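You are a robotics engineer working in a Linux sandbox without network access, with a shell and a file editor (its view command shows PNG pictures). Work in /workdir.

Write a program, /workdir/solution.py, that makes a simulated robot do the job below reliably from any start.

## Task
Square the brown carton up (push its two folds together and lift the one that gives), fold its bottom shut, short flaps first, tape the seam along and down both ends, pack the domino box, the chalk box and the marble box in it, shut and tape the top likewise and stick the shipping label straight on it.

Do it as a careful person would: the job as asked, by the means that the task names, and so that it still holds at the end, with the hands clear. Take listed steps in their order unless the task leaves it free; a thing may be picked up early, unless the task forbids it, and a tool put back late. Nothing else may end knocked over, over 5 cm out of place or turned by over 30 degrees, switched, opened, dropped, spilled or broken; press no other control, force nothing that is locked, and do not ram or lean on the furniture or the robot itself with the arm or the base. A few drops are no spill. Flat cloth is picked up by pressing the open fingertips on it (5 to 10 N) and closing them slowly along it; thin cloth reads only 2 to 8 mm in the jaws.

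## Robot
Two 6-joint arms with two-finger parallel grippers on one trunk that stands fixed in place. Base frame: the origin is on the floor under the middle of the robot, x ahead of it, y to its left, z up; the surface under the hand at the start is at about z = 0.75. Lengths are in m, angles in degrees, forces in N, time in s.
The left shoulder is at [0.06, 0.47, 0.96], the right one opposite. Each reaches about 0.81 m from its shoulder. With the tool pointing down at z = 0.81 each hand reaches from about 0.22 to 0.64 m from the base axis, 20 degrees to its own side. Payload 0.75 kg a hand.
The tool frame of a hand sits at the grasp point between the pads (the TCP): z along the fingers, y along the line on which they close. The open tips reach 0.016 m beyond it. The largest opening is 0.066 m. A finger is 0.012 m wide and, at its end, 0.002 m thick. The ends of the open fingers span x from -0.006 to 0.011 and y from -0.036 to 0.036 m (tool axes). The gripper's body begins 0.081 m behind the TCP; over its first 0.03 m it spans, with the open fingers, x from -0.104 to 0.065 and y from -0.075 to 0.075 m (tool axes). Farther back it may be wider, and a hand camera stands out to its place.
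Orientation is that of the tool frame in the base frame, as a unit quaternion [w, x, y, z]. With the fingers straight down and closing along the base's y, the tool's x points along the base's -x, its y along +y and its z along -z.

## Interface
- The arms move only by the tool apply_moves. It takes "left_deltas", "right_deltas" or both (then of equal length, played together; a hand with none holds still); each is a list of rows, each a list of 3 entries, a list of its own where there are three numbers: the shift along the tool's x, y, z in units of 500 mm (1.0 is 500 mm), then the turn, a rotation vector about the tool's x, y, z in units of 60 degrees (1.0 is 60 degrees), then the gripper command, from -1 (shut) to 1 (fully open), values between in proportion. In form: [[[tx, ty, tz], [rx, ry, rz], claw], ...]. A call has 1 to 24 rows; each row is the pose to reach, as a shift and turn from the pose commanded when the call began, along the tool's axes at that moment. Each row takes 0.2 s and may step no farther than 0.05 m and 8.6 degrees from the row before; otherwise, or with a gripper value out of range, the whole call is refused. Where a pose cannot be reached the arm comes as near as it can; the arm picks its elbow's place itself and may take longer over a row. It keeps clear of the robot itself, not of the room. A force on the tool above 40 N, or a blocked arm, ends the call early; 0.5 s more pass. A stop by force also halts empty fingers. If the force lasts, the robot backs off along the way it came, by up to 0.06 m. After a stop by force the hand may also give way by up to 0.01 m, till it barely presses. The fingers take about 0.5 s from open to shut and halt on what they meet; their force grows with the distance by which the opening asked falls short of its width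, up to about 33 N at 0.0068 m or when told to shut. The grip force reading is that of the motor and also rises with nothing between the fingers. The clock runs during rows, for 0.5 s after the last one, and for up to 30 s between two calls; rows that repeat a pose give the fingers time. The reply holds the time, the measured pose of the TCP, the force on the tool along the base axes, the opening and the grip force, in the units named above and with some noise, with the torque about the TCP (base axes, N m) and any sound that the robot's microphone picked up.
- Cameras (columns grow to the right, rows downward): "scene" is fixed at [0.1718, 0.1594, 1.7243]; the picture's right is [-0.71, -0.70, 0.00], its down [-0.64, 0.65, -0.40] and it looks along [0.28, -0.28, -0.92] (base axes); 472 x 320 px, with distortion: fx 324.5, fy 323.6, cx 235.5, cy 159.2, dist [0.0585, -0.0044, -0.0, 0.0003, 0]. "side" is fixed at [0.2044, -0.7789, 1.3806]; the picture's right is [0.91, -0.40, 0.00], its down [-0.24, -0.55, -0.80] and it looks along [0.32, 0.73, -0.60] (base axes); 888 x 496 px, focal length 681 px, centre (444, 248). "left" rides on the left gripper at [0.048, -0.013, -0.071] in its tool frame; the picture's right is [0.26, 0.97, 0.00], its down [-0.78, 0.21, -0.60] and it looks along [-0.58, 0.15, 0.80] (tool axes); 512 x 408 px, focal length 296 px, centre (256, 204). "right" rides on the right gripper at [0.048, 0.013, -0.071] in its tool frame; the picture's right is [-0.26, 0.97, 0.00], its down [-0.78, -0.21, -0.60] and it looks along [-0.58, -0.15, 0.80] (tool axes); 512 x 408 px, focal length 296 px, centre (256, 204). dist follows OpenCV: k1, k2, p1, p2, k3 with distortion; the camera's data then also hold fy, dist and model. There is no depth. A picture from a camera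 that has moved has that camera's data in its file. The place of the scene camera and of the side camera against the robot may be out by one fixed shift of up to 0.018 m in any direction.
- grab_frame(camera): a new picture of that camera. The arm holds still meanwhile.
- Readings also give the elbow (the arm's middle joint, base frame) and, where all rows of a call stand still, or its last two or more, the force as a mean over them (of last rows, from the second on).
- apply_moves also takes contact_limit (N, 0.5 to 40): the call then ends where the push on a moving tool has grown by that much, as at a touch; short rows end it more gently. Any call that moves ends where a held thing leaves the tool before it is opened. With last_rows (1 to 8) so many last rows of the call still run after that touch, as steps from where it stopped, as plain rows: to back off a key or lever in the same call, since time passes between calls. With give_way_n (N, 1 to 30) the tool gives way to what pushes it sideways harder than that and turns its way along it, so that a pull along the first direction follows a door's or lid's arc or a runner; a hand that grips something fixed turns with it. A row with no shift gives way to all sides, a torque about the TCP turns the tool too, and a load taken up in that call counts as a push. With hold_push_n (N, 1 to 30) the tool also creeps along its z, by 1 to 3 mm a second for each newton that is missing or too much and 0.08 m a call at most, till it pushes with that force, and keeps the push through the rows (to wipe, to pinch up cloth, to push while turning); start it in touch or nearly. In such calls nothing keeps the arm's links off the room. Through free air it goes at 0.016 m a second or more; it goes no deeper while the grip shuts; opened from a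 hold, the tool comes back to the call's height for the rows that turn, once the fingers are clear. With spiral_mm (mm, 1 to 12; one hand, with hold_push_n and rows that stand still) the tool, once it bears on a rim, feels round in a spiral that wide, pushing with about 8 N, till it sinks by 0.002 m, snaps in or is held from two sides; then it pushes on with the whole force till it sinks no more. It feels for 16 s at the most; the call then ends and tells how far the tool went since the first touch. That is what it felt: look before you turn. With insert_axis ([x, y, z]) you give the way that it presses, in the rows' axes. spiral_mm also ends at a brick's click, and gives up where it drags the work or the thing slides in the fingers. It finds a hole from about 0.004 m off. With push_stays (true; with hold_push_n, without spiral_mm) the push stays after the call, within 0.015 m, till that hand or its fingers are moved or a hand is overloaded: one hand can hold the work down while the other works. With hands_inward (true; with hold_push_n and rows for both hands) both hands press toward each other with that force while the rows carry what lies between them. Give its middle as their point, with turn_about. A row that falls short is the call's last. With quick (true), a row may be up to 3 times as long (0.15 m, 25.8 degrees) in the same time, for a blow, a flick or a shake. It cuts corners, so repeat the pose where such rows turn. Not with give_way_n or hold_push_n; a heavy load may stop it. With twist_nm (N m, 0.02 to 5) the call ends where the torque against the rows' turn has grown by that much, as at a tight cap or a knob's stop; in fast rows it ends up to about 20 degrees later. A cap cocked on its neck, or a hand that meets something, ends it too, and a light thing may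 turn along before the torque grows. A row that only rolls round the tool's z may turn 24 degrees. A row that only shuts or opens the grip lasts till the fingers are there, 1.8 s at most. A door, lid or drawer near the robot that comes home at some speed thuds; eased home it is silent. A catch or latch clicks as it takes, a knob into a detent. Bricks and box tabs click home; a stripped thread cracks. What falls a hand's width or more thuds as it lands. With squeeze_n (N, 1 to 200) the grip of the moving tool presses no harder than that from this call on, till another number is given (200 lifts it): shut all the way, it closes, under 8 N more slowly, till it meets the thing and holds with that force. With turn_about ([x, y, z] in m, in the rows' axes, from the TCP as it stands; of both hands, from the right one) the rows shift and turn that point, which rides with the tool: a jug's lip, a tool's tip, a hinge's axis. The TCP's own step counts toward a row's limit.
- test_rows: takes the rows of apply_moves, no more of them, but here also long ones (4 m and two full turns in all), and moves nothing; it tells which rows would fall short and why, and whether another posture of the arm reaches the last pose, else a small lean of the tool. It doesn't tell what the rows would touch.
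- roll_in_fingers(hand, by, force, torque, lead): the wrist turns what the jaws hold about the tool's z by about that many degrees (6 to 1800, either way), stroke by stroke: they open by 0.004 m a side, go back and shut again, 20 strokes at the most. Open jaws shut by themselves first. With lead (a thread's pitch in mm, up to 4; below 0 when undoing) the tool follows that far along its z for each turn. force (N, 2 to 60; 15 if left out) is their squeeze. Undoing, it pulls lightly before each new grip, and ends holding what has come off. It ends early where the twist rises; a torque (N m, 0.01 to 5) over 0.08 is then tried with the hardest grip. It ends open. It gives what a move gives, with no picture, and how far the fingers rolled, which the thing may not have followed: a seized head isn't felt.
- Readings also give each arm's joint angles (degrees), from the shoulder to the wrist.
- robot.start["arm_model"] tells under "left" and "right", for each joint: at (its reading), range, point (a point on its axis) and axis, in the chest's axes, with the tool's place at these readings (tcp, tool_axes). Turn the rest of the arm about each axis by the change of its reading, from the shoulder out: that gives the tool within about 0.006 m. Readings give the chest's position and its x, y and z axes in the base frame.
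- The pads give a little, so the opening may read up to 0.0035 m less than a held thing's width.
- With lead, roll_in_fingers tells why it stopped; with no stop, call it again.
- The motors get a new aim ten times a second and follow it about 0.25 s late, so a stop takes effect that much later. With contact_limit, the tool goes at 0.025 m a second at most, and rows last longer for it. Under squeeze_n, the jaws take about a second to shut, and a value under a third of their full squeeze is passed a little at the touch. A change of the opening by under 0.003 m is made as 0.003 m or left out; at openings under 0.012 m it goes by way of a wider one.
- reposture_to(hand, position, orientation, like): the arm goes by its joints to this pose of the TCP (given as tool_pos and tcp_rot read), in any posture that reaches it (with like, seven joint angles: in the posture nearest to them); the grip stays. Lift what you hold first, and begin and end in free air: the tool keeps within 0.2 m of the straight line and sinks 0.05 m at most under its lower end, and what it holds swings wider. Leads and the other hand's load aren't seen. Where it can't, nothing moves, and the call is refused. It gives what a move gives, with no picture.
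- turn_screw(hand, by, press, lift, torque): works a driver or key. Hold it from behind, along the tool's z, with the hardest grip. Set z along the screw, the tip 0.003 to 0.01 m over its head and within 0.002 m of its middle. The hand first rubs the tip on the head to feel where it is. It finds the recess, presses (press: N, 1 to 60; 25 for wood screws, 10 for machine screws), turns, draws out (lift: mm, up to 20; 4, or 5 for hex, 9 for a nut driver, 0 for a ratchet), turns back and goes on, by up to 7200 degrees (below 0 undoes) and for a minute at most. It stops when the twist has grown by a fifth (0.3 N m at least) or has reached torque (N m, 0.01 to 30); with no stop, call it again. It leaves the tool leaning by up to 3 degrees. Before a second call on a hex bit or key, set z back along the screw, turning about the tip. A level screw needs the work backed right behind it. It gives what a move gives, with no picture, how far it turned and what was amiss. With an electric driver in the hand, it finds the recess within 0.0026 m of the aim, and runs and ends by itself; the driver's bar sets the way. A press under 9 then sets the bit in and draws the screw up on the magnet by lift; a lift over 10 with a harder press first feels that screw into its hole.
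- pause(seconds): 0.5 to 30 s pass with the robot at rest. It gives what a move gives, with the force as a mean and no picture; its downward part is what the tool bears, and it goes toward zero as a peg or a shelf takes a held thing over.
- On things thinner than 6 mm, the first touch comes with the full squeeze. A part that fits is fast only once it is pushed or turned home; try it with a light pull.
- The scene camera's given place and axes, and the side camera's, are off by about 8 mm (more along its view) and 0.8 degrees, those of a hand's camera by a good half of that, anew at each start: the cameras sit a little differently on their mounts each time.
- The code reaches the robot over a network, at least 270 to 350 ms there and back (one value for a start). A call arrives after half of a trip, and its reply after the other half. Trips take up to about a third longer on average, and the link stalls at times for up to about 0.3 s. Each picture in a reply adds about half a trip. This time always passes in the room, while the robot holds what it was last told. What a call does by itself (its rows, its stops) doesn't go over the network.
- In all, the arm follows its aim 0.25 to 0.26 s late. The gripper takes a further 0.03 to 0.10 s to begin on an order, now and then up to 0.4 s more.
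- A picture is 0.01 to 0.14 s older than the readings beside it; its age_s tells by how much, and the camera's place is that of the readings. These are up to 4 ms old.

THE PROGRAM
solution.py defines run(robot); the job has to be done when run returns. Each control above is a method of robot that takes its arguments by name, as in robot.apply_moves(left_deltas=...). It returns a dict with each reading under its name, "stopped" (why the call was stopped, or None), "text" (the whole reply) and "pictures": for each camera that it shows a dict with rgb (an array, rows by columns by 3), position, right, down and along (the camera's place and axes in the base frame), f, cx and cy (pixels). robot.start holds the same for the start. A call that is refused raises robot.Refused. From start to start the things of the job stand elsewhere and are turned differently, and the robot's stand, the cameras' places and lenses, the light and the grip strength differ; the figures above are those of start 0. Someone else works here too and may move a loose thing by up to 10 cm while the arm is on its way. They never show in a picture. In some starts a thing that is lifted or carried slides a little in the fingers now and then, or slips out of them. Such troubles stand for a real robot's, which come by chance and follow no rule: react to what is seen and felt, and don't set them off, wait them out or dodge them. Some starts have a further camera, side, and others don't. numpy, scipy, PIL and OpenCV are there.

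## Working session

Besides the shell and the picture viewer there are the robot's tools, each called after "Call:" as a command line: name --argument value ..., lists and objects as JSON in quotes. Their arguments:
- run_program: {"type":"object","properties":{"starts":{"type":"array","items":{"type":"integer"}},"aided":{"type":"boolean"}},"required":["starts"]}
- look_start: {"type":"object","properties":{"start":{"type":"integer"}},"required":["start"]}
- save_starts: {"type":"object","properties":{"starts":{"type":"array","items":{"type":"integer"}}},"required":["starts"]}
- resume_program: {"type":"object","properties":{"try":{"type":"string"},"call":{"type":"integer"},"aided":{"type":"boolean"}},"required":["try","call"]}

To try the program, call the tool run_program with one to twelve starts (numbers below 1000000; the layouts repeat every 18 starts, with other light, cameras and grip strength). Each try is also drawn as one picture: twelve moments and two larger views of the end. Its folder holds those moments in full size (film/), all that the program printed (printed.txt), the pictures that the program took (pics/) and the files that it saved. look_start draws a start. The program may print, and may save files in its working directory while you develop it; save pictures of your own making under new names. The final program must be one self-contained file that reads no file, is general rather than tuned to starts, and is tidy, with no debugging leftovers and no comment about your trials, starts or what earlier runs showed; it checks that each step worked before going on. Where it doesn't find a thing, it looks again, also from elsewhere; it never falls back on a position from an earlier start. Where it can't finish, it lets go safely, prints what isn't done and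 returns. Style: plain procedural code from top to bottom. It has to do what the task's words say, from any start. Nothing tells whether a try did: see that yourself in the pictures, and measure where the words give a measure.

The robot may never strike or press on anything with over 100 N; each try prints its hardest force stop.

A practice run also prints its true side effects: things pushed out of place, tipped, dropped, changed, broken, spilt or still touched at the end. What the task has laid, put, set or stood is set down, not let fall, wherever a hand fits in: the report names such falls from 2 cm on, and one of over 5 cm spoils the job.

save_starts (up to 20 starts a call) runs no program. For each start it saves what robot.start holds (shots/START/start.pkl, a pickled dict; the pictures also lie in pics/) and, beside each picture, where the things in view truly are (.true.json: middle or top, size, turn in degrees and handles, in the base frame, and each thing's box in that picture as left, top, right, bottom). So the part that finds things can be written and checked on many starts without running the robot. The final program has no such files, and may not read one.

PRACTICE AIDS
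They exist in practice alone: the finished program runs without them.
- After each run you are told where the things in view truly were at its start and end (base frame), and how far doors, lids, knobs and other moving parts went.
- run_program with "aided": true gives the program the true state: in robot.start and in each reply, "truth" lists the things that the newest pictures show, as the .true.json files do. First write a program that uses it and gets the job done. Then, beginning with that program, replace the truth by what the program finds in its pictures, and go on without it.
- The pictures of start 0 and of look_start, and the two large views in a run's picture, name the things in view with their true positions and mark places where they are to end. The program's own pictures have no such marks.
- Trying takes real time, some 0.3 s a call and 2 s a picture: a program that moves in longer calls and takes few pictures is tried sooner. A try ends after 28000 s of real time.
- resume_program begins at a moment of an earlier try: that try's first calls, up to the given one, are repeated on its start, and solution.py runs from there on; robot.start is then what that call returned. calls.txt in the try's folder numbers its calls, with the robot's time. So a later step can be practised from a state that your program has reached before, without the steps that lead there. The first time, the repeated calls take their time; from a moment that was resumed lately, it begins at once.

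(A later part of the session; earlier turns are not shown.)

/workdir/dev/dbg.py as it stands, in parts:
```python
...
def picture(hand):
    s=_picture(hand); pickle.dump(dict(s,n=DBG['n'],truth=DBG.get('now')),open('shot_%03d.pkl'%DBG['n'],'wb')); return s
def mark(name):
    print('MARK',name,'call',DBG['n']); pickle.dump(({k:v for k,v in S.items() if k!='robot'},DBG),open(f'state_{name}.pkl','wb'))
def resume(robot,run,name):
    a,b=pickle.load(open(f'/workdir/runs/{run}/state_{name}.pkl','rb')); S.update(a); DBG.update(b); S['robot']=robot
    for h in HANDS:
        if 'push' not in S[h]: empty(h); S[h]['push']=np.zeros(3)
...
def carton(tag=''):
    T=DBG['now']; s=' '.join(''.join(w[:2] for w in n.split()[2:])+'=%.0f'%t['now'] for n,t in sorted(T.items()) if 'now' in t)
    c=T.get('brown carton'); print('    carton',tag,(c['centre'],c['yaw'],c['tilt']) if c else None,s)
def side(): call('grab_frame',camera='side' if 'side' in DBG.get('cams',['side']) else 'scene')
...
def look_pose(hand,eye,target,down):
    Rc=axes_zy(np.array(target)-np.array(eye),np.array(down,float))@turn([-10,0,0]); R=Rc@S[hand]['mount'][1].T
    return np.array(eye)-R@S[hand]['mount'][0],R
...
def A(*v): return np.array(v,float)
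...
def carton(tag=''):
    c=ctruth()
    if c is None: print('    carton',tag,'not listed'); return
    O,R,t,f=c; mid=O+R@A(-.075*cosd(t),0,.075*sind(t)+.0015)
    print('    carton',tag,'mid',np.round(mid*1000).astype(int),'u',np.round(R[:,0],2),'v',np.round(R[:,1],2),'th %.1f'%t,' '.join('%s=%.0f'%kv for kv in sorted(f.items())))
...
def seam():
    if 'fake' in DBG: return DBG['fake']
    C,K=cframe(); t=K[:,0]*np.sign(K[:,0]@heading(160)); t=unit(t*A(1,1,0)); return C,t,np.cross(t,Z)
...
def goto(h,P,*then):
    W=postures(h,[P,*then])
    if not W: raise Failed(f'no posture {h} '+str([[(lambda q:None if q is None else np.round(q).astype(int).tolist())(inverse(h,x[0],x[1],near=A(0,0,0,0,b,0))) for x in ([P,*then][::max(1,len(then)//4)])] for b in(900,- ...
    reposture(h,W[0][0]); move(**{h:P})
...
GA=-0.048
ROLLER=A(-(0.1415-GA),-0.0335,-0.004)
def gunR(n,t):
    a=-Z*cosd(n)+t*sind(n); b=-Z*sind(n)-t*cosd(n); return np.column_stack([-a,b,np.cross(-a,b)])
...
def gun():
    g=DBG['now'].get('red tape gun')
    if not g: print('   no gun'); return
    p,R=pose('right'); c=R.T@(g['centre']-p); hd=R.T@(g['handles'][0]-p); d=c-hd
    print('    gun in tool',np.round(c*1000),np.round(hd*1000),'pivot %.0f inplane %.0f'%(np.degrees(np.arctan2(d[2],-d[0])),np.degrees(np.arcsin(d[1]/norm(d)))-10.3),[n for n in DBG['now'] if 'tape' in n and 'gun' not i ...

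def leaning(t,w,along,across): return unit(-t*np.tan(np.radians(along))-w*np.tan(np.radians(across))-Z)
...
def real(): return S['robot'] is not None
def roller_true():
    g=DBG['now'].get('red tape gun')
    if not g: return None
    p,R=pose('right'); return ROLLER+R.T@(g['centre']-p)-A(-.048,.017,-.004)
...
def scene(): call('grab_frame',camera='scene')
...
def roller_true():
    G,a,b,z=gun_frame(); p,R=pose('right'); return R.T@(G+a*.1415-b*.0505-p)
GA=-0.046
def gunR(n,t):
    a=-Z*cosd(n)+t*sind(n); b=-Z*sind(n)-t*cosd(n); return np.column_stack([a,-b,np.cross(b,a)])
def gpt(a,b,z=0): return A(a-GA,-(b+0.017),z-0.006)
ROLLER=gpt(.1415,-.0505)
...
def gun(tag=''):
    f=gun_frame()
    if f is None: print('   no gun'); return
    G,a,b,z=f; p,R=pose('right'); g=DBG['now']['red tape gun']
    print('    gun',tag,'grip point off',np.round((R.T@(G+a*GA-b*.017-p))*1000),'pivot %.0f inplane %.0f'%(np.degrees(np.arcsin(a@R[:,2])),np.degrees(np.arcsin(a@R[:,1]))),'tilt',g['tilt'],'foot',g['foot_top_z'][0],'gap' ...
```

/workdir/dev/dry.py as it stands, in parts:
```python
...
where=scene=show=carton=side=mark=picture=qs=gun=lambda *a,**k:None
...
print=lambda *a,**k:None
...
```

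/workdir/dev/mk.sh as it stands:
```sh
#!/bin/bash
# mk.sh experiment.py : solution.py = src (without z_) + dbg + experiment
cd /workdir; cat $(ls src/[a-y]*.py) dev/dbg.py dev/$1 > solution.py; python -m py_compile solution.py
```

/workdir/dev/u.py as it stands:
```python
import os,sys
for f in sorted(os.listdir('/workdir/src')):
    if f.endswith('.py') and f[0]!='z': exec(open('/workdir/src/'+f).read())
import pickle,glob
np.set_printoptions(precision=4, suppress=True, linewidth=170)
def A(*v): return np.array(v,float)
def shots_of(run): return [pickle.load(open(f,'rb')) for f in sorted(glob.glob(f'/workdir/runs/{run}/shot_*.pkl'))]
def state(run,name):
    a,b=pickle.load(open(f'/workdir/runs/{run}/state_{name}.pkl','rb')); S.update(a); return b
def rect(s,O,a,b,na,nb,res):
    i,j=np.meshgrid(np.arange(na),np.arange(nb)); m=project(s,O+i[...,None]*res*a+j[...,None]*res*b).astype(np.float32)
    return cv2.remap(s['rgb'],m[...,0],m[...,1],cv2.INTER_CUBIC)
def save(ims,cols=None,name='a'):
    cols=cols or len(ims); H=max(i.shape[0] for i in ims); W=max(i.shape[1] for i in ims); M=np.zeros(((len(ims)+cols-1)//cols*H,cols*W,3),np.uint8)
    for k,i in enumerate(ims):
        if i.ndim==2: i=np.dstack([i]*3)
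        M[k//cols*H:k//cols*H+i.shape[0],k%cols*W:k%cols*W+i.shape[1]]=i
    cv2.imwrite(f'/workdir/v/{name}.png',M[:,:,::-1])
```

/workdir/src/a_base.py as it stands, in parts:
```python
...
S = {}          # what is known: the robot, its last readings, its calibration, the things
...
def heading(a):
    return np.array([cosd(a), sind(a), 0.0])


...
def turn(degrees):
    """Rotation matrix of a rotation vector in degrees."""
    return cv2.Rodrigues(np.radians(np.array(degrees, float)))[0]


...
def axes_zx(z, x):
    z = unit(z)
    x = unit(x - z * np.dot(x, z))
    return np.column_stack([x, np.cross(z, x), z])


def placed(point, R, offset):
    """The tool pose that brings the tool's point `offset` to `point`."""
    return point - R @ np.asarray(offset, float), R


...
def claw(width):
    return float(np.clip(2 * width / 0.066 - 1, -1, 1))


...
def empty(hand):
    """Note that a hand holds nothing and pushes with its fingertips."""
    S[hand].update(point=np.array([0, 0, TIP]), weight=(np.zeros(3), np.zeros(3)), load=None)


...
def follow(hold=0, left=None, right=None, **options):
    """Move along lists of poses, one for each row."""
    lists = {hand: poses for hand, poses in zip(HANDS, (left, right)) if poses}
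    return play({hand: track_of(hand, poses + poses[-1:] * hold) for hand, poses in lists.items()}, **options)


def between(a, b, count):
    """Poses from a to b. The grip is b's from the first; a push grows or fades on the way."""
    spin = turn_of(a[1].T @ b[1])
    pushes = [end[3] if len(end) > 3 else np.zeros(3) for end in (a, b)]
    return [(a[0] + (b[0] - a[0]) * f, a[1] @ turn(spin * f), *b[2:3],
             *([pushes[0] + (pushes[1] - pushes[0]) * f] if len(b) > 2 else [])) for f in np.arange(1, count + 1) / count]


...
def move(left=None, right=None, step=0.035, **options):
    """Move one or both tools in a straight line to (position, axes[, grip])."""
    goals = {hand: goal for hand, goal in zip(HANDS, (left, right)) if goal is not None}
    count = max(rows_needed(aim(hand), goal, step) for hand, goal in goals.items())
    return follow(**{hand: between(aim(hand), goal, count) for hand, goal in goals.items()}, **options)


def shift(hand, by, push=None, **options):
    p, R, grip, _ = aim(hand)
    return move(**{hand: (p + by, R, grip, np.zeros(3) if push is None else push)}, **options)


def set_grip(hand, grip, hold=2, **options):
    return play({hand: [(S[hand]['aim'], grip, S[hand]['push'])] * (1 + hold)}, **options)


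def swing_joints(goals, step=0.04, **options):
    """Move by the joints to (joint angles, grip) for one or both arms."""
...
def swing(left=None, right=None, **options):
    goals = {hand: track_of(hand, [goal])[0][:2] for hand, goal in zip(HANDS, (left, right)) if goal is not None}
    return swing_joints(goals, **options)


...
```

View /workdir/v/m.png

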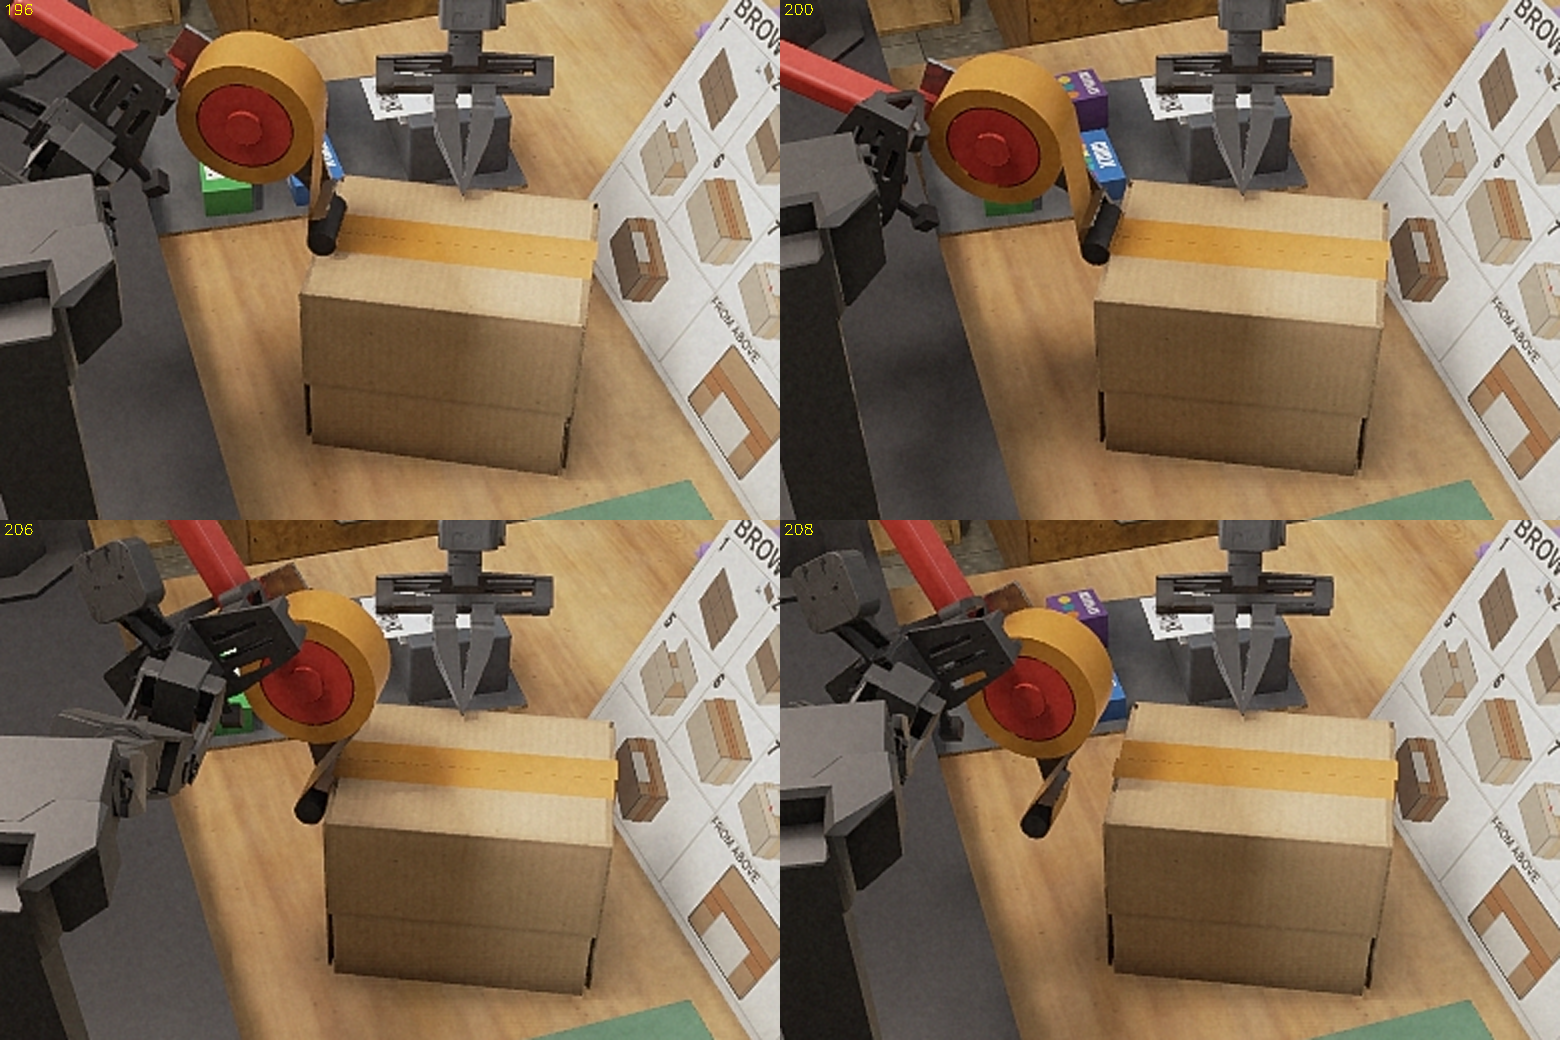

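```bash
cd /workdir
cat > dev/e38.py <<'EOF'
def run(robot):
    resume(robot,'053_start1','end'); C,t,w=seam()
    RO=roller_true() if real() else ROLLER; S['right']['point']=RO; print(RO)
    def at(u,z,n,F=0*Z): return (*placed(C+t*u+Z*z,gunR(n,t)@turn(Y*5),RO),-1.0,F)
    U,H=0.1135+0.012,0.0525+0.012
    move(right=at(U+0.008,H-0.004,-54),step=0.004); where('corner')
    move(right=at(U+0.006,H-0.030,-54),step=0.004); where('round')
    move(right=at(U,H-0.030,-54,-t*5),step=0.003); where('press')
    move(right=at(U,-0.008,-54,-t*5),step=0.006,hold=1); where('down'); carton(); side(); scene(); mark('down')
    for n in(-48,-42,-36,-30):
        move(right=at(U,-0.008,n,-t*4),step=0.006,hold=1); where('cut')
        if real() and 'snap' in S['read']['text']: break
    side()
    move(right=at(U+0.03,0.0,-30),step=0.006,hold=1); where('off'); carton()
    move(right=at(U+0.03,0.17,-30)); move(right=at(-0.1,0.17,0)); mark('cut')
    shift('left',Z*0.1+w*0.03)
    goto('left',look_pose('left',C+t*0.2+Z*0.13+w*0.02,C+t*0.11+Z*0.02,Z)); picture('left'); side(); scene()
EOF
python3 dev/dry.py e38.py && dev/mk.sh e38.py
```

```text
line 6 r:trunk pole=-3 [[89, 2, 124, 47, -43, -90]]
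line 7 r:trunk pole=-3 [[88, 5, 126, 43, -46, -85]]
line 8 r:trunk pole=1 [[87, 4, 127, 41, -46, -84]]
line 9 r:trunk pole=4 [[87, 11, 129, 37, -52, -77]]
line 11 r:trunk pole=8 [[84, 8, 129, 34, -49, -71]]
line 15  q5=19 [[80, -12, 107, 89, -19, -117]]
line 15  q5=1 [[19, 7, 83, 83, 45, -85]]
FAILED line [16] the left hand cannot reach [ 0.441 -0.041  1.044]
```

```bash
cd /workdir && python3 - <<'EOF'
s=open('dev/e38.py').read()
s=s[:s.index("    move(right=at(U+0.03,0.17")]+"""    move(right=at(U+0.01,0.11,-25)); shift('left',Z*0.08+w*0.06+t*0.06); mark('cut')
    swing(left=(A(.36,.15,1.1),axes_zx(leaning(t,w,10,35),-Z)))
    for q in((0,-12,102,0,-16,0),(0,-12,102,0,16,0),(-10,-12,122,90,55,130)): swing_joints({'right':(A(*q),-1.0)})
    scene(); side()
    G=A(0.358,-0.389,0.785); a=heading(10); b=np.cross(Z,a)
    P=G+a*(GA+0.004)-b*0.017-Z*0.003; R0=axes_zx(-Z,a); R=turn(a*11)@R0
    R1=gunR(-62,heading(155)); N=gpt(.1415,-.058,.029); N0=P+R0@N
    path=[placed(N0+Z*0.010*np.sqrt(1-Rk[2,2]**2),Rk,N) for _,Rk in between((P,R),(P,R1),18)]
    swing(right=(path[-1][0]+Z*0.10,gunR(-75,heading(155)))); move(right=path[-1],step=0.02); gun('down')
    S['right']['weight']=(0*Z,0*Z)
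    follow(right=path[::-1]+[(P,R)],hold=1); gun('laid'); set_grip('right',claw(0.05),hold=3); gun('open'); empty('right')
    move(right=(P-R[:,2]*0.1,R)); mark('back')
    goto('left',look_pose('left',C+t*0.2+Z*0.13+w*0.03,C+t*0.11+Z*0.02,Z)); picture('left')
    goto('right',look_pose('right',C-t*0.17+Z*0.14-w*0.08,C-t*0.11+Z*0.02,w)); picture('right')
"""
open('dev/e38.py','w').write(s)
EOF
python3 dev/dry.py e38.py && dev/mk.sh e38.py
```

```text
line 6 r:trunk pole=-3 [[89, 2, 124, 47, -43, -90]]
line 7 r:trunk pole=-3 [[88, 5, 126, 43, -46, -85]]
line 8 r:trunk pole=1 [[87, 4, 127, 41, -46, -84]]
line 9 r:trunk pole=4 [[87, 11, 129, 37, -52, -77]]
line 11 r:trunk pole=8 [[84, 8, 129, 34, -49, -71]]
line 15  q5=16 [[73, -12, 117, 47, -16, -70]]
line 17  q5=16 [[0, -12, 102, 0, -16, 0]]
line 17  q5=3 [[0, -12, 102, 0, 16, 0]]
line 17  q5=17 [[-10, -12, 122, 90, 55, 130]]
line 23 r:table=14 [[-22, 30, 142, 93, 90, 126]]
line 25 r:table=1 [[4, 12, 139, 21, 32, 156]]
line 25 r:table=1 [[4, 12, 139, 21, 32, 156]]
line 26 r:gun=-26 [[0, -5, 133, 13, 54, 162]]
ok
```

Call:
resume_program --try "053_start1" --call 151 --aided true

```text
start 1: the program ran to its end; ended at 346 s after 32 calls; force stops 0; side effects: none; picture: runs/054_start1/film.png
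truly, at the start (base frame, m): domino box middle [0.273, 0.247, 0.773], turned -98.0 degrees; brown carton inside top [0.317, -0.008, 0.828], turned -90.0 degrees; chalk box middle [0.361, 0.214, 0.77], turned -91.0 degrees; marble box middle [0.375, 0.323, 0.778], turned -87.0 degrees; shipping label middle [0.487, 0.228, 0.831], turned -95.0 degrees; brown carton left wall middle [0.362, 0.027, 0.758], turned to 2.0 degrees (shut 90.0, open 0.0); brown carton front bottom flap middle [0.273, -0.009, 0.752], turned to 0.0 degrees (shut 90.0, open 0.0); brown carton left bottom flap middle [0.277, 0.027, 0.758], turned to 0.0 degrees (shut 90.0, open 0.0); brown carton back wall middle [0.363, -0.158, 0.761], turned to 178.0 degrees (shut 90.0, open 0.0); brown carton front top flap middle [0.451, -0.008, 0.752], turned to 0.0 degrees (shut 90.0, open 0.0); brown carton left top flap middle [0.447, 0.028, 0.758], turned to 0.0 degrees (shut 90.0, open 0.0); brown carton back bottom flap middle [0.274, -0.158, 0.761], turned to 0.0 degrees (shut 90.0, open 0.0); brown carton back top flap middle [0.452, -0.157, 0.761], turned to 0.0 degrees (shut 90.0, open 0.0); black packing board middle [0.391, 0.272, 0.753], turned -95.0 degrees; brown carton right wall middle [0.363, -0.193, 0.754], turned to 2.0 degrees (shut 90.0, open 0.0); brown carton right bottom flap middle [0.278, -0.194, 0.754], turned to -0.0 degrees (shut 90.0, open 0.0)
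truly, at the end (base frame, m): brown carton middle [0.433, -0.059, 0.876], turned 153.0 degrees; domino box middle [0.273, 0.247, 0.773], turned -98.0 degrees; brown carton inside top [0.398, -0.127, 0.921], turned 153.0 degrees; chalk box middle [0.361, 0.214, 0.77], turned -91.0 degrees; marble box middle [0.375, 0.323, 0.778], turned -87.0 degrees; shipping label middle [0.487, 0.228, 0.831], turned -95.0 degrees; brown carton right bottom flap middle [0.331, -0.094, 0.923], turned to 89.9 degrees (shut 90.0, open 0.0); brown carton left bottom flap middle [0.463, -0.159, 0.923], turned to 89.9 degrees (shut 90.0, open 0.0); brown carton right wall middle [0.297, -0.076, 0.876], turned to 88.8 degrees (shut 90.0, open 0.0); brown carton left wall middle [0.496, -0.177, 0.876], turned to 88.8 degrees (shut 90.0, open 0.0); brown carton front bottom flap middle [0.416, -0.093, 0.927], turned to 89.9 degrees (shut 90.0, open 0.0); brown carton back bottom flap middle [0.378, -0.16, 0.927], turned to 90.2 degrees (shut 90.0, open 0.0); brown carton right top flap middle [0.297, -0.076, 0.792], turned to -0.0 degrees (shut 90.0, open 0.0); brown carton left top flap middle [0.496, -0.177, 0.792], turned to 0.0 degrees (shut 90.0, open 0.0); carton leaflet middle [0.685, -0.155, 0.883], turned -90.0 degrees; brown carton front top flap middle [0.433, -0.059, 0.788], turned to 1.0 degrees (shut 90.0, open 0.0)
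truly, parts that move: brown carton left wall turns from 90 (shut) to 0 (open) degrees: 2 at the start, 2 to 88.8 on the way, 88.8 at the end; brown carton front bottom flap turns from 90 (shut) to 0 (open) degrees: 0 at the start, 0 to 89.9 on the way, 89.9 at the end; brown carton left bottom flap turns from 90 (shut) to 0 (open) degrees: 0 at the start, 0 to 90 on the way, 89.9 at the end; brown carton back wall turns from 90 (shut) to 0 (open) degrees: 178 at the start, 91.2 to 178 on the way, 91.2 at the end; brown carton front top flap turns from 90 (shut) to 0 (open) degrees: 0 at the start, 0 to 1.5 on the way, 1 at the end; brown carton left top flap turns from 90 (shut) to 0 (open) degrees: 0 at the start, 0 to 0 on the way, 0 at the end; brown carton back bottom flap turns from 90 (shut) to 0 (open) degrees: 0 at the start, 0 to 90.3 on the way, 90.2 at the end; brown carton back top flap turns from 90 (shut) to 0 (open) degrees: 0 at the start, 0 to 0.4 on the way, 0.4 at the end
[0.1815 0.0237 0.0178]
152 corner roller [141.  -1.  55.] n -54 gun -55 piv 5 err [-0.  0.  3.] F [-5.  -5.3 -3.2] Tz 0.28 gap 0.0218 C [ 397. -126.  876.] 
153 round roller [139.  -0.  33.] n -54 gun -55 piv 5 err [1. 1. 5.] F [ 0.5 -0.1 -0.3] Tz 0.35 gap 0.0218 C [ 397. -126.  876.] 
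154 press roller [126.  -3.  32.] n -56 gun -56 piv 5 err [-2.  1.  1.] F [ 6.6  3.  -5.4] Tz 0.57 gap 0.0218 C [ 397. -126.  876.] 
155 down roller [125.  -3.  -7.] n -57 gun -56 piv 4 err [-3.  2.  5.] F [3.3 1.5 0. ] Tz 0.63 gap 0.0218 C [ 397. -127.  876.] 
    carton  mid [ 397 -127  876] u [ 0.89 -0.45 -0.  ] v [-0.  0. -1.] th 88.8 babo=90 fbo=90 ft=1 lbo=90 rbo=90 rt=-0
MARK down call 157
158 cut roller [125.  -4. -12.] n -51 gun -50 piv 5 err [-3.  2. -1.] F [ 4.3  5.7 -9.5] Tz 0.39 gap 0.0218 C [ 397. -127.  876.] 
159 cut roller [124.  -5. -11.] n -45 gun -45 piv 4 err [-3.  2. -1.] F [ 5.2  6.2 -8.7] Tz 0.44 gap 0.0218 C [ 397. -127.  876.] 
160 cut roller [127.  -4. -10.] n -39 gun -39 piv 4 err [-1.  2.  0.] F [ 4.6  7.2 -8.1] Tz 0.37 gap 0.0218 C [ 397. -127.  876.] 
161 cut roller [134.  -3.  -9.] n -33 gun -32 piv 4 err [3. 2. 3.] F [ 7.1  7.6 -6.2] Tz 0.52 gap 0.0218 C [ 397. -126.  876.] 
163 off roller [169.  -7.  -6.] n -30 gun -30 piv 4 err [ 1. -0.  1.] F [-1.8 -1.6 -6.7] Tz 0.21 gap 0.0218 C [ 397. -126.  876.] 
    carton  mid [ 397 -126  876] u [ 0.89 -0.45 -0.  ] v [-0.  0. -1.] th 88.8 babo=90 fbo=90 ft=1 lbo=90 rbo=90 rt=-0
MARK cut call 165
   >> 167 ['heard: snap']
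    gun down grip point off [-5. -3.  2.] pivot 6 inplane -1 tilt 93 foot 0.771 gap 0.0218 F [-3.1, 1.4, 0.8] 33.2
    gun laid grip point off [-1. -5. -5.] pivot 1 inplane -0 tilt 9 foot 0.754 gap 0.0218 F [0.8, -0.9, 2.0] 33.4
    gun open grip point off [ 2. -8.  2.] pivot 2 inplane -0 tilt 0 foot 0.756 gap 0.0498 F [-0.4, 1.0, 0.9] 0.3
MARK back call 177
```

```bash
cd /workdir && ls runs/054_start1/pics/*.png; python3 - <<'EOF'
exec(open('/workdir/dev/u.py').read())
ld=lambda f: cv2.imread(f)[...,::-1]
P='runs/054_start1/pics/'
ims=[cv2.resize(ld(f)[120:360,270:570],None,fx=1.7,fy=1.7,interpolation=cv2.INTER_CUBIC) for f in sorted(glob.glob(P+'*side.png'))[-3:]]
ims+=[cv2.resize(ld(sorted(glob.glob(P+'*scene.png'))[-1])[60:196,190:360],None,fx=3,fy=3,interpolation=cv2.INTER_CUBIC)]+[s['rgb'] for s in shots_of('054_start1')]
save(ims,3,'m')
EOF
```

```text
runs/054_start1/pics/197_side.png
runs/054_start1/pics/202_side.png
runs/054_start1/pics/203_scene.png
runs/054_start1/pics/208_side.png
runs/054_start1/pics/218_scene.png
runs/054_start1/pics/219_side.png
runs/054_start1/pics/227_left.png
runs/054_start1/pics/231_right.png
```

View /workdir/v/m.png

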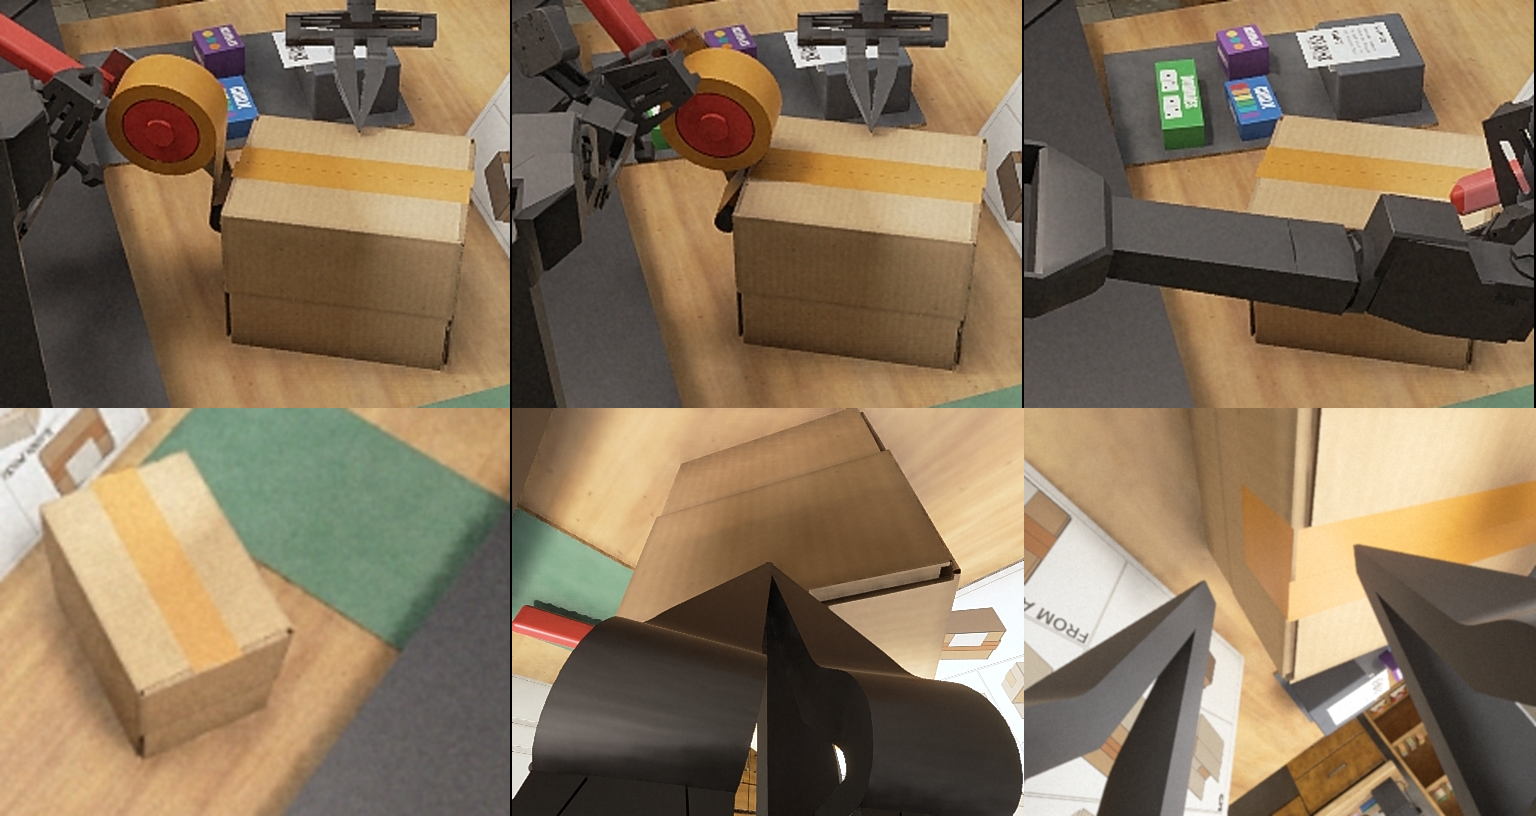

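```bash
cd /workdir && python3 - <<'EOF'
s=open('dev/e38.py').read()
s=s.replace("-t*5","-t*10").replace("-t*4","-t*9").replace("H-0.030","H-0.026")
s=s.replace("    move(right=at(U+0.01,0.11,-25))","    if real() and not cut: return\n    move(right=at(U+0.01,0.11,-25))").replace("        if real() and 'snap' in S['read']['text']: break","        cut=real() and 'snap' in S['read']['text']\n        if cut: break")
s=s.replace("    goto('left',look_pose","    set_grip('left',1.0); goto('left',look_pose")
open('dev/e38.py','w').write(s)
EOF
dev/mk.sh e38.py
```

```text
(no output)
```

Call:
resume_program --try "053_start1" --call 151 --aided true

```text
start 1: the program ran to its end; ended at 345 s after 32 calls; force stops 0; side effects: none; picture: runs/055_start1/film.png
truly, at the start (base frame, m): domino box middle [0.273, 0.247, 0.773], turned -98.0 degrees; brown carton inside top [0.317, -0.008, 0.828], turned -90.0 degrees; chalk box middle [0.361, 0.214, 0.77], turned -91.0 degrees; marble box middle [0.375, 0.323, 0.778], turned -87.0 degrees; shipping label middle [0.487, 0.228, 0.831], turned -95.0 degrees; brown carton left wall middle [0.362, 0.027, 0.758], turned to 2.0 degrees (shut 90.0, open 0.0); brown carton front bottom flap middle [0.273, -0.009, 0.752], turned to 0.0 degrees (shut 90.0, open 0.0); brown carton left bottom flap middle [0.277, 0.027, 0.758], turned to 0.0 degrees (shut 90.0, open 0.0); brown carton back wall middle [0.363, -0.158, 0.761], turned to 178.0 degrees (shut 90.0, open 0.0); brown carton front top flap middle [0.451, -0.008, 0.752], turned to 0.0 degrees (shut 90.0, open 0.0); brown carton left top flap middle [0.447, 0.028, 0.758], turned to 0.0 degrees (shut 90.0, open 0.0); brown carton back bottom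 flap middle [0.274, -0.158, 0.761], turned to 0.0 degrees (shut 90.0, open 0.0); brown carton back top flap middle [0.452, -0.157, 0.761], turned to 0.0 degrees (shut 90.0, open 0.0); black packing board middle [0.391, 0.272, 0.753], turned -95.0 degrees; brown carton right wall middle [0.363, -0.193, 0.754], turned to 2.0 degrees (shut 90.0, open 0.0); brown carton right bottom flap middle [0.278, -0.194, 0.754], turned to -0.0 degrees (shut 90.0, open 0.0)
truly, at the end (base frame, m): brown carton middle [0.433, -0.059, 0.876], turned 153.0 degrees; domino box middle [0.273, 0.247, 0.773], turned -98.0 degrees; brown carton inside top [0.398, -0.128, 0.921], turned 153.0 degrees; chalk box middle [0.361, 0.214, 0.77], turned -91.0 degrees; marble box middle [0.375, 0.323, 0.778], turned -87.0 degrees; shipping label middle [0.487, 0.228, 0.831], turned -95.0 degrees; brown carton right bottom flap middle [0.331, -0.094, 0.923], turned to 89.9 degrees (shut 90.0, open 0.0); brown carton left bottom flap middle [0.463, -0.16, 0.923], turned to 89.9 degrees (shut 90.0, open 0.0); brown carton right wall middle [0.297, -0.077, 0.876], turned to 88.8 degrees (shut 90.0, open 0.0); brown carton left wall middle [0.497, -0.178, 0.876], turned to 88.8 degrees (shut 90.0, open 0.0); brown carton back bottom flap middle [0.378, -0.161, 0.927], turned to 90.2 degrees (shut 90.0, open 0.0); brown carton front bottom flap middle [0.416, -0.093, 0.927], turned to 89.9 degrees (shut 90.0, open 0.0); brown carton right top flap middle [0.297, -0.076, 0.792], turned to -0.0 degrees (shut 90.0, open 0.0); brown carton left top flap middle [0.497, -0.178, 0.792], turned to 0.0 degrees (shut 90.0, open 0.0); carton leaflet middle [0.685, -0.155, 0.883], turned -90.0 degrees; brown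 carton front top flap middle [0.433, -0.06, 0.788], turned to 0.9 degrees (shut 90.0, open 0.0)
truly, parts that move: brown carton left wall turns from 90 (shut) to 0 (open) degrees: 2 at the start, 2 to 88.8 on the way, 88.8 at the end; brown carton front bottom flap turns from 90 (shut) to 0 (open) degrees: 0 at the start, 0 to 89.9 on the way, 89.9 at the end; brown carton left bottom flap turns from 90 (shut) to 0 (open) degrees: 0 at the start, 0 to 89.9 on the way, 89.9 at the end; brown carton back wall turns from 90 (shut) to 0 (open) degrees: 178 at the start, 91.2 to 178 on the way, 91.2 at the end; brown carton front top flap turns from 90 (shut) to 0 (open) degrees: 0 at the start, 0 to 1.1 on the way, 0.9 at the end; brown carton left top flap turns from 90 (shut) to 0 (open) degrees: 0 at the start, 0 to 0 on the way, 0 at the end; brown carton back bottom flap turns from 90 (shut) to 0 (open) degrees: 0 at the start, 0 to 90.3 on the way, 90.2 at the end; brown carton back top flap turns from 90 (shut) to 0 (open) degrees: 0 at the start, 0 to 0.4 on the way, 0.4 at the end
[0.1815 0.0237 0.0178]
152 corner roller [142.  -1.  55.] n -54 gun -54 piv 5 err [-0.  0.  3.] F [-5.  -5.3 -3.3] Tz 0.26 gap 0.0218 C [ 397. -126.  876.] 
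153 round roller [140.   1.  35.] n -54 gun -54 piv 5 err [1. 2. 5.] F [ 0.7 -0.2 -0.2] Tz 0.34 gap 0.0218 C [ 397. -126.  876.] 
   >> 154 ['heard: rip']
154 press roller [125.  -5.  34.] n -58 gun -56 piv 5 err [-4.  1. -1.] F [ 9.2  3.8 -5.9] Tz 0.87 gap 0.0224 C [ 397. -127.  876.] 
   >> 155 ['heard: rip']
155 down roller [126.  -5. -10.] n -59 gun -55 piv 4 err [-5.  2.  3.] F [5.2 1.2 0.1] Tz 0.82 gap 0.0225 C [ 397. -127.  876.] 
    carton  mid [ 397 -127  876] u [ 0.89 -0.45 -0.  ] v [-0.  0. -1.] th 88.8 babo=90 fbo=90 ft=1 lbo=90 rbo=90 rt=-0
MARK down call 157
158 cut roller [127.  -5. -15.] n -54 gun -49 piv 4 err [-5.  2. -2.] F [ 6.6  6.4 -9.9] Tz 0.69 gap 0.0225 C [ 397. -127.  876.] 
159 cut roller [126.  -5. -13.] n -48 gun -44 piv 4 err [-5.  2. -1.] F [ 7.   6.4 -8.9] Tz 0.73 gap 0.0225 C [ 397. -127.  876.] 
   >> 160 ['heard: snap']
160 cut roller [127.  -5. -10.] n -43 gun -39 piv 4 err [-2.  2. -0.] F [ 7.7  7.1 -8.1] Tz 0.70 gap 0.0225 C [ 397. -127.  876.] 
162 off roller [183.  -5. -13.] n -30 gun -26 piv 4 err [ 2.  2. -3.] F [  0.3   1.5 -10.7] Tz 0.15 gap 0.0227 C [ 397. -127.  876.] 
    carton  mid [ 397 -127  876] u [ 0.89 -0.45 -0.  ] v [-0.  0. -1.] th 88.8 babo=90 fbo=90 ft=1 lbo=90 rbo=90 rt=-0
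MARK cut call 164
    gun down grip point off [-6. -3.  2.] pivot 7 inplane -1 tilt 93 foot 0.773 gap 0.0218 F [-4.0, 0.3, 0.6] 32.7
    gun laid grip point off [-1. -5. -5.] pivot 1 inplane -1 tilt 9 foot 0.753 gap 0.0218 F [0.7, -0.6, 2.0] 33.0
    gun open grip point off [ 0. -7.  1.] pivot 3 inplane -2 tilt 0 foot 0.756 gap 0.0498 F [-0.9, 0.1, 2.6] 0.1
MARK back call 176
```

```bash
cd /workdir
python3 - <<'EOF'
exec(open('/workdir/dev/u.py').read())
ld=lambda f: cv2.imread(f)[...,::-1]
P='runs/055_start1/pics/'
ims=[cv2.resize(ld(sorted(glob.glob(P+'*scene.png'))[-1])[60:196,190:360],None,fx=3,fy=3,interpolation=cv2.INTER_CUBIC)]+[s['rgb'] for s in shots_of('055_start1')]
save(ims,3,'m')
EOF
```

```text
(no output)
```

View /workdir/v/m.png

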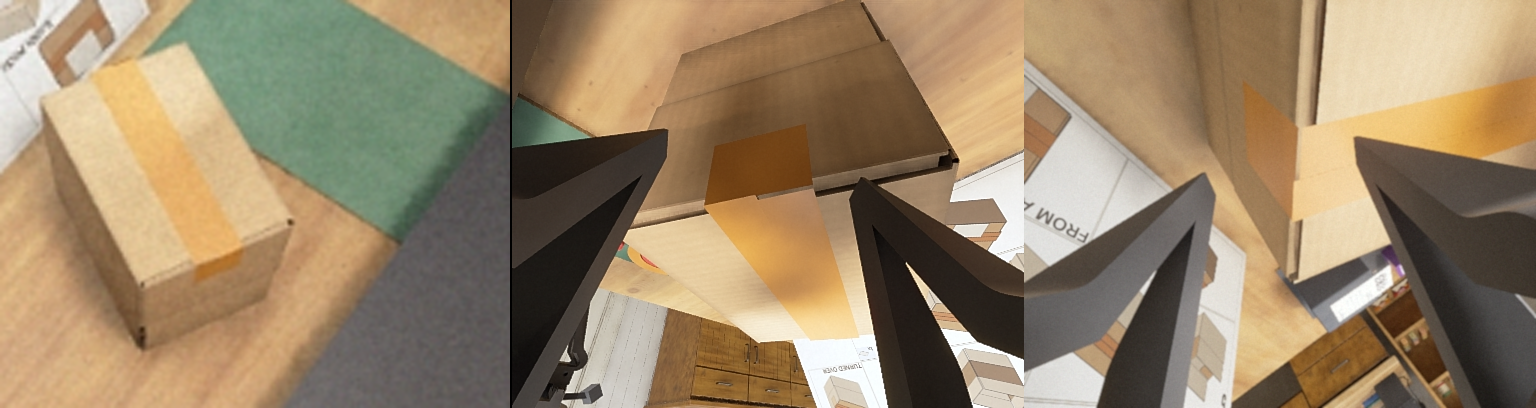

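```bash
cd /workdir && cat dev/e17.py; echo; cat runs/030_start1/printed.txt | cut -c1-170 | head -30; cat dev/e23.py
```

```text
def run(robot):
    resume(robot,'029_start1','held'); DBG['quiet']=True
    def st(tag):
        c=ctruth(); print(tag,[np.round(pose(h)[0]*1000,1) for h in HANDS],[S['read'][h+'_wrist_force'] for h in HANDS],np.round(cframe()[0]*1000,1),np.round(c[1][:,0],2),np.round(c[1][:,1],2),c[2])
    def mv(dz,dy,**k): move(**{h:(aim(h)[0]+Z*dz+Y*SIDE[h]*dy,aim(h)[1]) for h in HANDS},**k)
    st('start')
    for dy in (0,0.004,0.004):
        mv(0,dy,step=0.004,hold=1); st('squeeze')
        for k in range(3): mv(0.005,0,step=0.002,hold=1); st('up')
        mv(-0.015,0,step=0.003,hold=1); st('down')

start [array([342.5,  27.8, 872.2]), array([ 340.5, -231.1,  876.5])] [[-4.3, 13.6, 2.4], [-4.5, -11.6, 4.4]] [367.5 -98.3 828.6] [0.03 1.   0.  ] [ 1.   -0.03  0.  ] 91.
squeeze [array([343.3,  28. , 872.2]), array([ 340.7, -231. ,  876.6])] [[-3.4, 13.1, 3.0], [-2.9, -11.6, 3.3]] [367.5 -98.4 828.6] [0.03 1.   0.  ] [ 1.   -0.03  0.  ] 9
up [array([344.8,  27.7, 878.7]), array([ 340.1, -231. ,  880.1])] [[0.7, 10.0, -5.1], [0.1, -10.5, -5.5]] [367.2 -98.5 828.6] [0.02 1.   0.  ] [ 1.   -0.02  0.  ] 91.2
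up [array([345.6,  27.7, 884.7]), array([ 341.1, -231.4,  885. ])] [[3.4, 7.5, -5.9], [0.5, -10.0, -6.9]] [366.9 -98.7 828.6] [0.02 1.   0.  ] [ 1.   -0.02 -0.  ] 91.2
up [array([345.4,  27.5, 888.7]), array([ 341.2, -231.4,  890.4])] [[1.4, 8.1, -6.4], [2.0, -10.8, -6.6]] [367.  -98.8 828.6] [0.02 1.   0.  ] [ 1.   -0.02 -0.  ] 91.2
down [array([345.1,  28.1, 873.1]), array([ 341.9, -231. ,  877.7])] [[-1.3, 11.3, 2.8], [-2.9, -9.5, 4.1]] [367.2 -98.3 828.6] [0.03 1.   0.  ] [ 1.   -0.03 -0.  ] 91.4
squeeze [array([346.6,  29. , 868. ]), array([ 342.7, -229.8,  877.3])] [[-4.8, 21.4, 3.4], [-6.0, -18.3, 7.8]] [368.5 -97.4 828.6] [0.03 1.   0.  ] [ 1.   -0.03  0.  ] 9
up [array([348.2,  28.3, 873.7]), array([ 343.1, -230. ,  878.6])] [[0.1, 16.3, -6.2], [-0.9, -14.7, -4.7]] [368.5 -98.3 828.6] [0.03 1.   0.  ] [ 1.   -0.03  0.  ] 91.9
up [array([349.1,  28.6, 879.1]), array([ 343.5, -230.1,  883.7])] [[1.3, 14.7, -6.8], [1.9, -15.8, -5.8]] [368.6 -98.3 828.6] [0.03 1.   0.  ] [ 1.   -0.03  0.  ] 91.9
up [array([349.1,  28.4, 884.3]), array([ 343.3, -230.1,  889.3])] [[1.4, 14.7, -6.8], [2.8, -16.0, -5.7]] [369.2 -98.6 828.8] [0.04 1.   0.  ] [ 1.   -0.04  0.  ] 91.9
down [array([349.2,  28.9, 871.3]), array([ 343.1, -229.8,  876.3])] [[-1.5, 17.2, 3.2], [-4.2, -15.8, 5.2]] [369.7 -98.4 828.6] [0.04 1.   0.  ] [ 1.   -0.04  0.  ] 92.3
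squeeze [array([341.5,  17.9, 872.4]), array([ 338.5, -220.9,  877. ])] [[-1.9, 6.3, 1.0], [-4.0, -4.2, 4.7]] [367.8 -99.9 865.5] [0.09 0.94 0.34] [ 1.  -0.1  0. ] 115.7
up [array([342. ,  16.4, 884. ]), array([ 338.6, -219.5,  881.6])] [[1.7, 1.1, -4.7], [0.6, -3.1, -6.2]] [ 368.4 -100.9  868.4] [0.1  0.92 0.37] [ 0.99 -0.11  0.  ] 117.9
up [array([340.3,  14.8, 888.3]), array([ 339.1, -219.5,  886.2])] [[1.2, 0.4, -5.4], [0.8, -0.6, -6.2]] [ 367.8 -101.5  871.1] [0.09 0.92 0.39] [ 0.99 -0.1   0.  ] 118.7
up [array([340. ,  14.5, 893.4]), array([ 338.8, -218.7,  892.2])] [[1.5, -1.3, -6.3], [3.0, -0.9, -6.7]] [ 368.5 -101.5  873.3] [0.09 0.91 0.41] [ 1.   -0.09 -0.01] 119.
down [array([343.7,  16.9, 877.5]), array([ 338.5, -218.9,  879.4])] [[-1.0, 7.0, 4.4], [-4.2, -4.7, 4.0]] [ 369.  -101.2  864.9] [0.12 0.93 0.34] [ 0.99 -0.13 -0.  ] 118
def run(robot):
    resume(robot,'027_start1','square'); DBG['quiet']=False; C,K=cframe(); h='right'
    z=(K[:,2]*cosd(25)+K[:,0]*sind(25))*cosd(8)-Z*sind(8); R=axes_zy(z,-Z); p=C+K@A(0,.0765,-.1075)
    rel=A(0,.0765,-.1075),K.T@axes_zy(z*A(1,1,0),-Z)
    u=heading(148-180); K1=np.column_stack([u,np.cross(-Z,u),-Z]); C1=A(.40,-.14,.75+.1255)
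    path=[(c+k@rel[0],k@rel[1]) for c,k in turned_path(C,K,C1,K1,n=20)]
    goto(h,(p-z*0.05+Z*0.06,R,claw(0.04)),*path)
    move(right=(p-z*0.05,R)); move(right=(p,R),step=0.015,hold=1); set_grip(h,-1,hold=4); follow(right=path)
    move(right=(C1+K1@rel[0]-Z*0.001,K1@rel[1]),step=0.008,hold=1)
    set_grip(h,claw(0.03)); shift(h,Z*0.08); carton(); mark('stand'); expect(C1,-u); C,t,w=seam()
    RR=axes_zx(w*sind(40)-Z*cosd(40)-t*0.1,t); s=-np.sign(RR[2,1])
    def right(phi,g=0.066):
        return (*placed(on_flap(C-t*0.112+Z*0.047,-t,phi,0.055,0.002+0.009*max(0,cosd(phi)))+w*0.060,RR,(0.0025,s*(g/2+0.001),TIP)),claw(g))
    RL=axes_zx(-t*cosd(46)-Z*sind(46),-Z)
    def left(phi):
        return (*placed(on_flap(C+t*0.112+Z*0.047,t,phi,0.055-0.011*ramp(phi,30,90),0.002)-w*0.005,RL,(0.007,0,TIP)),-1.0)
    RA=axes_zx(turn(-Z*35)@(-t*cosd(50)-Z*sind(50)),-Z); sa=-np.sign(RA[:,1]@w)
    def flapA(phi,r=0.06): return (*placed(on_flap(C+w*0.0765+Z*0.0505,w,phi,r,0.002)+t*0.085,RA,(0.007,sa*0.035,TIP)),1.0)
    goto('right',raised(right(-15),Z*0.04-t*0.01),right(90)); goto('left',raised(left(-15),Z*0.05+t*0.02),left(90),flapA(40),flapA(90))
    P=lambda phi: dict(left=left(phi),right=right(phi))
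    move(**P(-15),step=0.02); show('ready'); qs(); side()
    arcs(P,-15,50,5,hold=1); show('50'); carton()
    arcs(P,50,97,5,hold=1); show('97'); carton(); side()
    follow(right=[right(97,g) for g in np.linspace(0.066,0.014,9)],hold=2); show('closed'); carton(); side(); mark('trapped')
    shift('left',-RL[:,2]*0.08+Z*0.02); carton()
    move(left=raised(flapA(25),Z*0.05+t*0.06))
    move(left=raised(flapA(25),Z*0.02+w*0.01))
    move(left=flapA(40),step=0.008,hold=1); show('takeover'); carton(); qs(); side()
    p,R=aim('right'); move(right=(p-R[:,2]*0.09,R,claw(0.02)),step=0.015); carton()
    arcs(lambda phi: dict(left=flapA(phi)),40,92,5,hold=1); show('A'); carton(); side(); mark('A')
    RB=axes_zx(w*cosd(50)-Z*sind(50),t)
    def flapB(phi): return (*placed(on_flap(C-w*0.0765+Z*0.0505,-w,phi,0.055,0.003)-t*0.05,RB,(0.002,0,TIP)),-1.0)
    move(right=raised(flapB(-20),Z*0.07))
    move(right=flapB(-15),step=0.02)
    arcs(lambda phi: dict(right=flapB(phi)),-15,93,5,hold=1); show('B'); carton(); side()
    shift('left',-w*0.043,step=0.005,hold=1); shift('left',-Z*0.003,hold=1); show('over'); carton()
    shift('right',Z*0.1-w*0.08); carton(); side(); qs(); mark('shut')
    G=A(0.358,-0.389,0.785); a=heading(10); b=np.cross(Z,a); DBG['load']=None
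    P=G+a*GA-b*0.017-Z*0.004; R=axes_zx(-Z,-a)
    R1=gunR(-55,t); N=ROLLER+A(0,0,0.029); N0=P+R@N; path=[placed(N0+Z*0.012*np.sqrt(1-Rk[2,2]**2),Rk,N) for _,Rk in between((P,R),(P,R1),18)]
    over=placed(C-t*0.15+Z*0.11,gunR(5,t),ROLLER)
    goto('right',(P+Z*0.15,R,1.0),*path,*between(path[-1],over,5)); move(right=(P,R),step=0.02); set_grip('right',-1,hold=4); gun(); DBG['load']=GUNPTS
    follow(right=path); gun()
    shift('right',Z*0.22)
    move(right=over); show('over'); gun(); side(); mark('gun')
```

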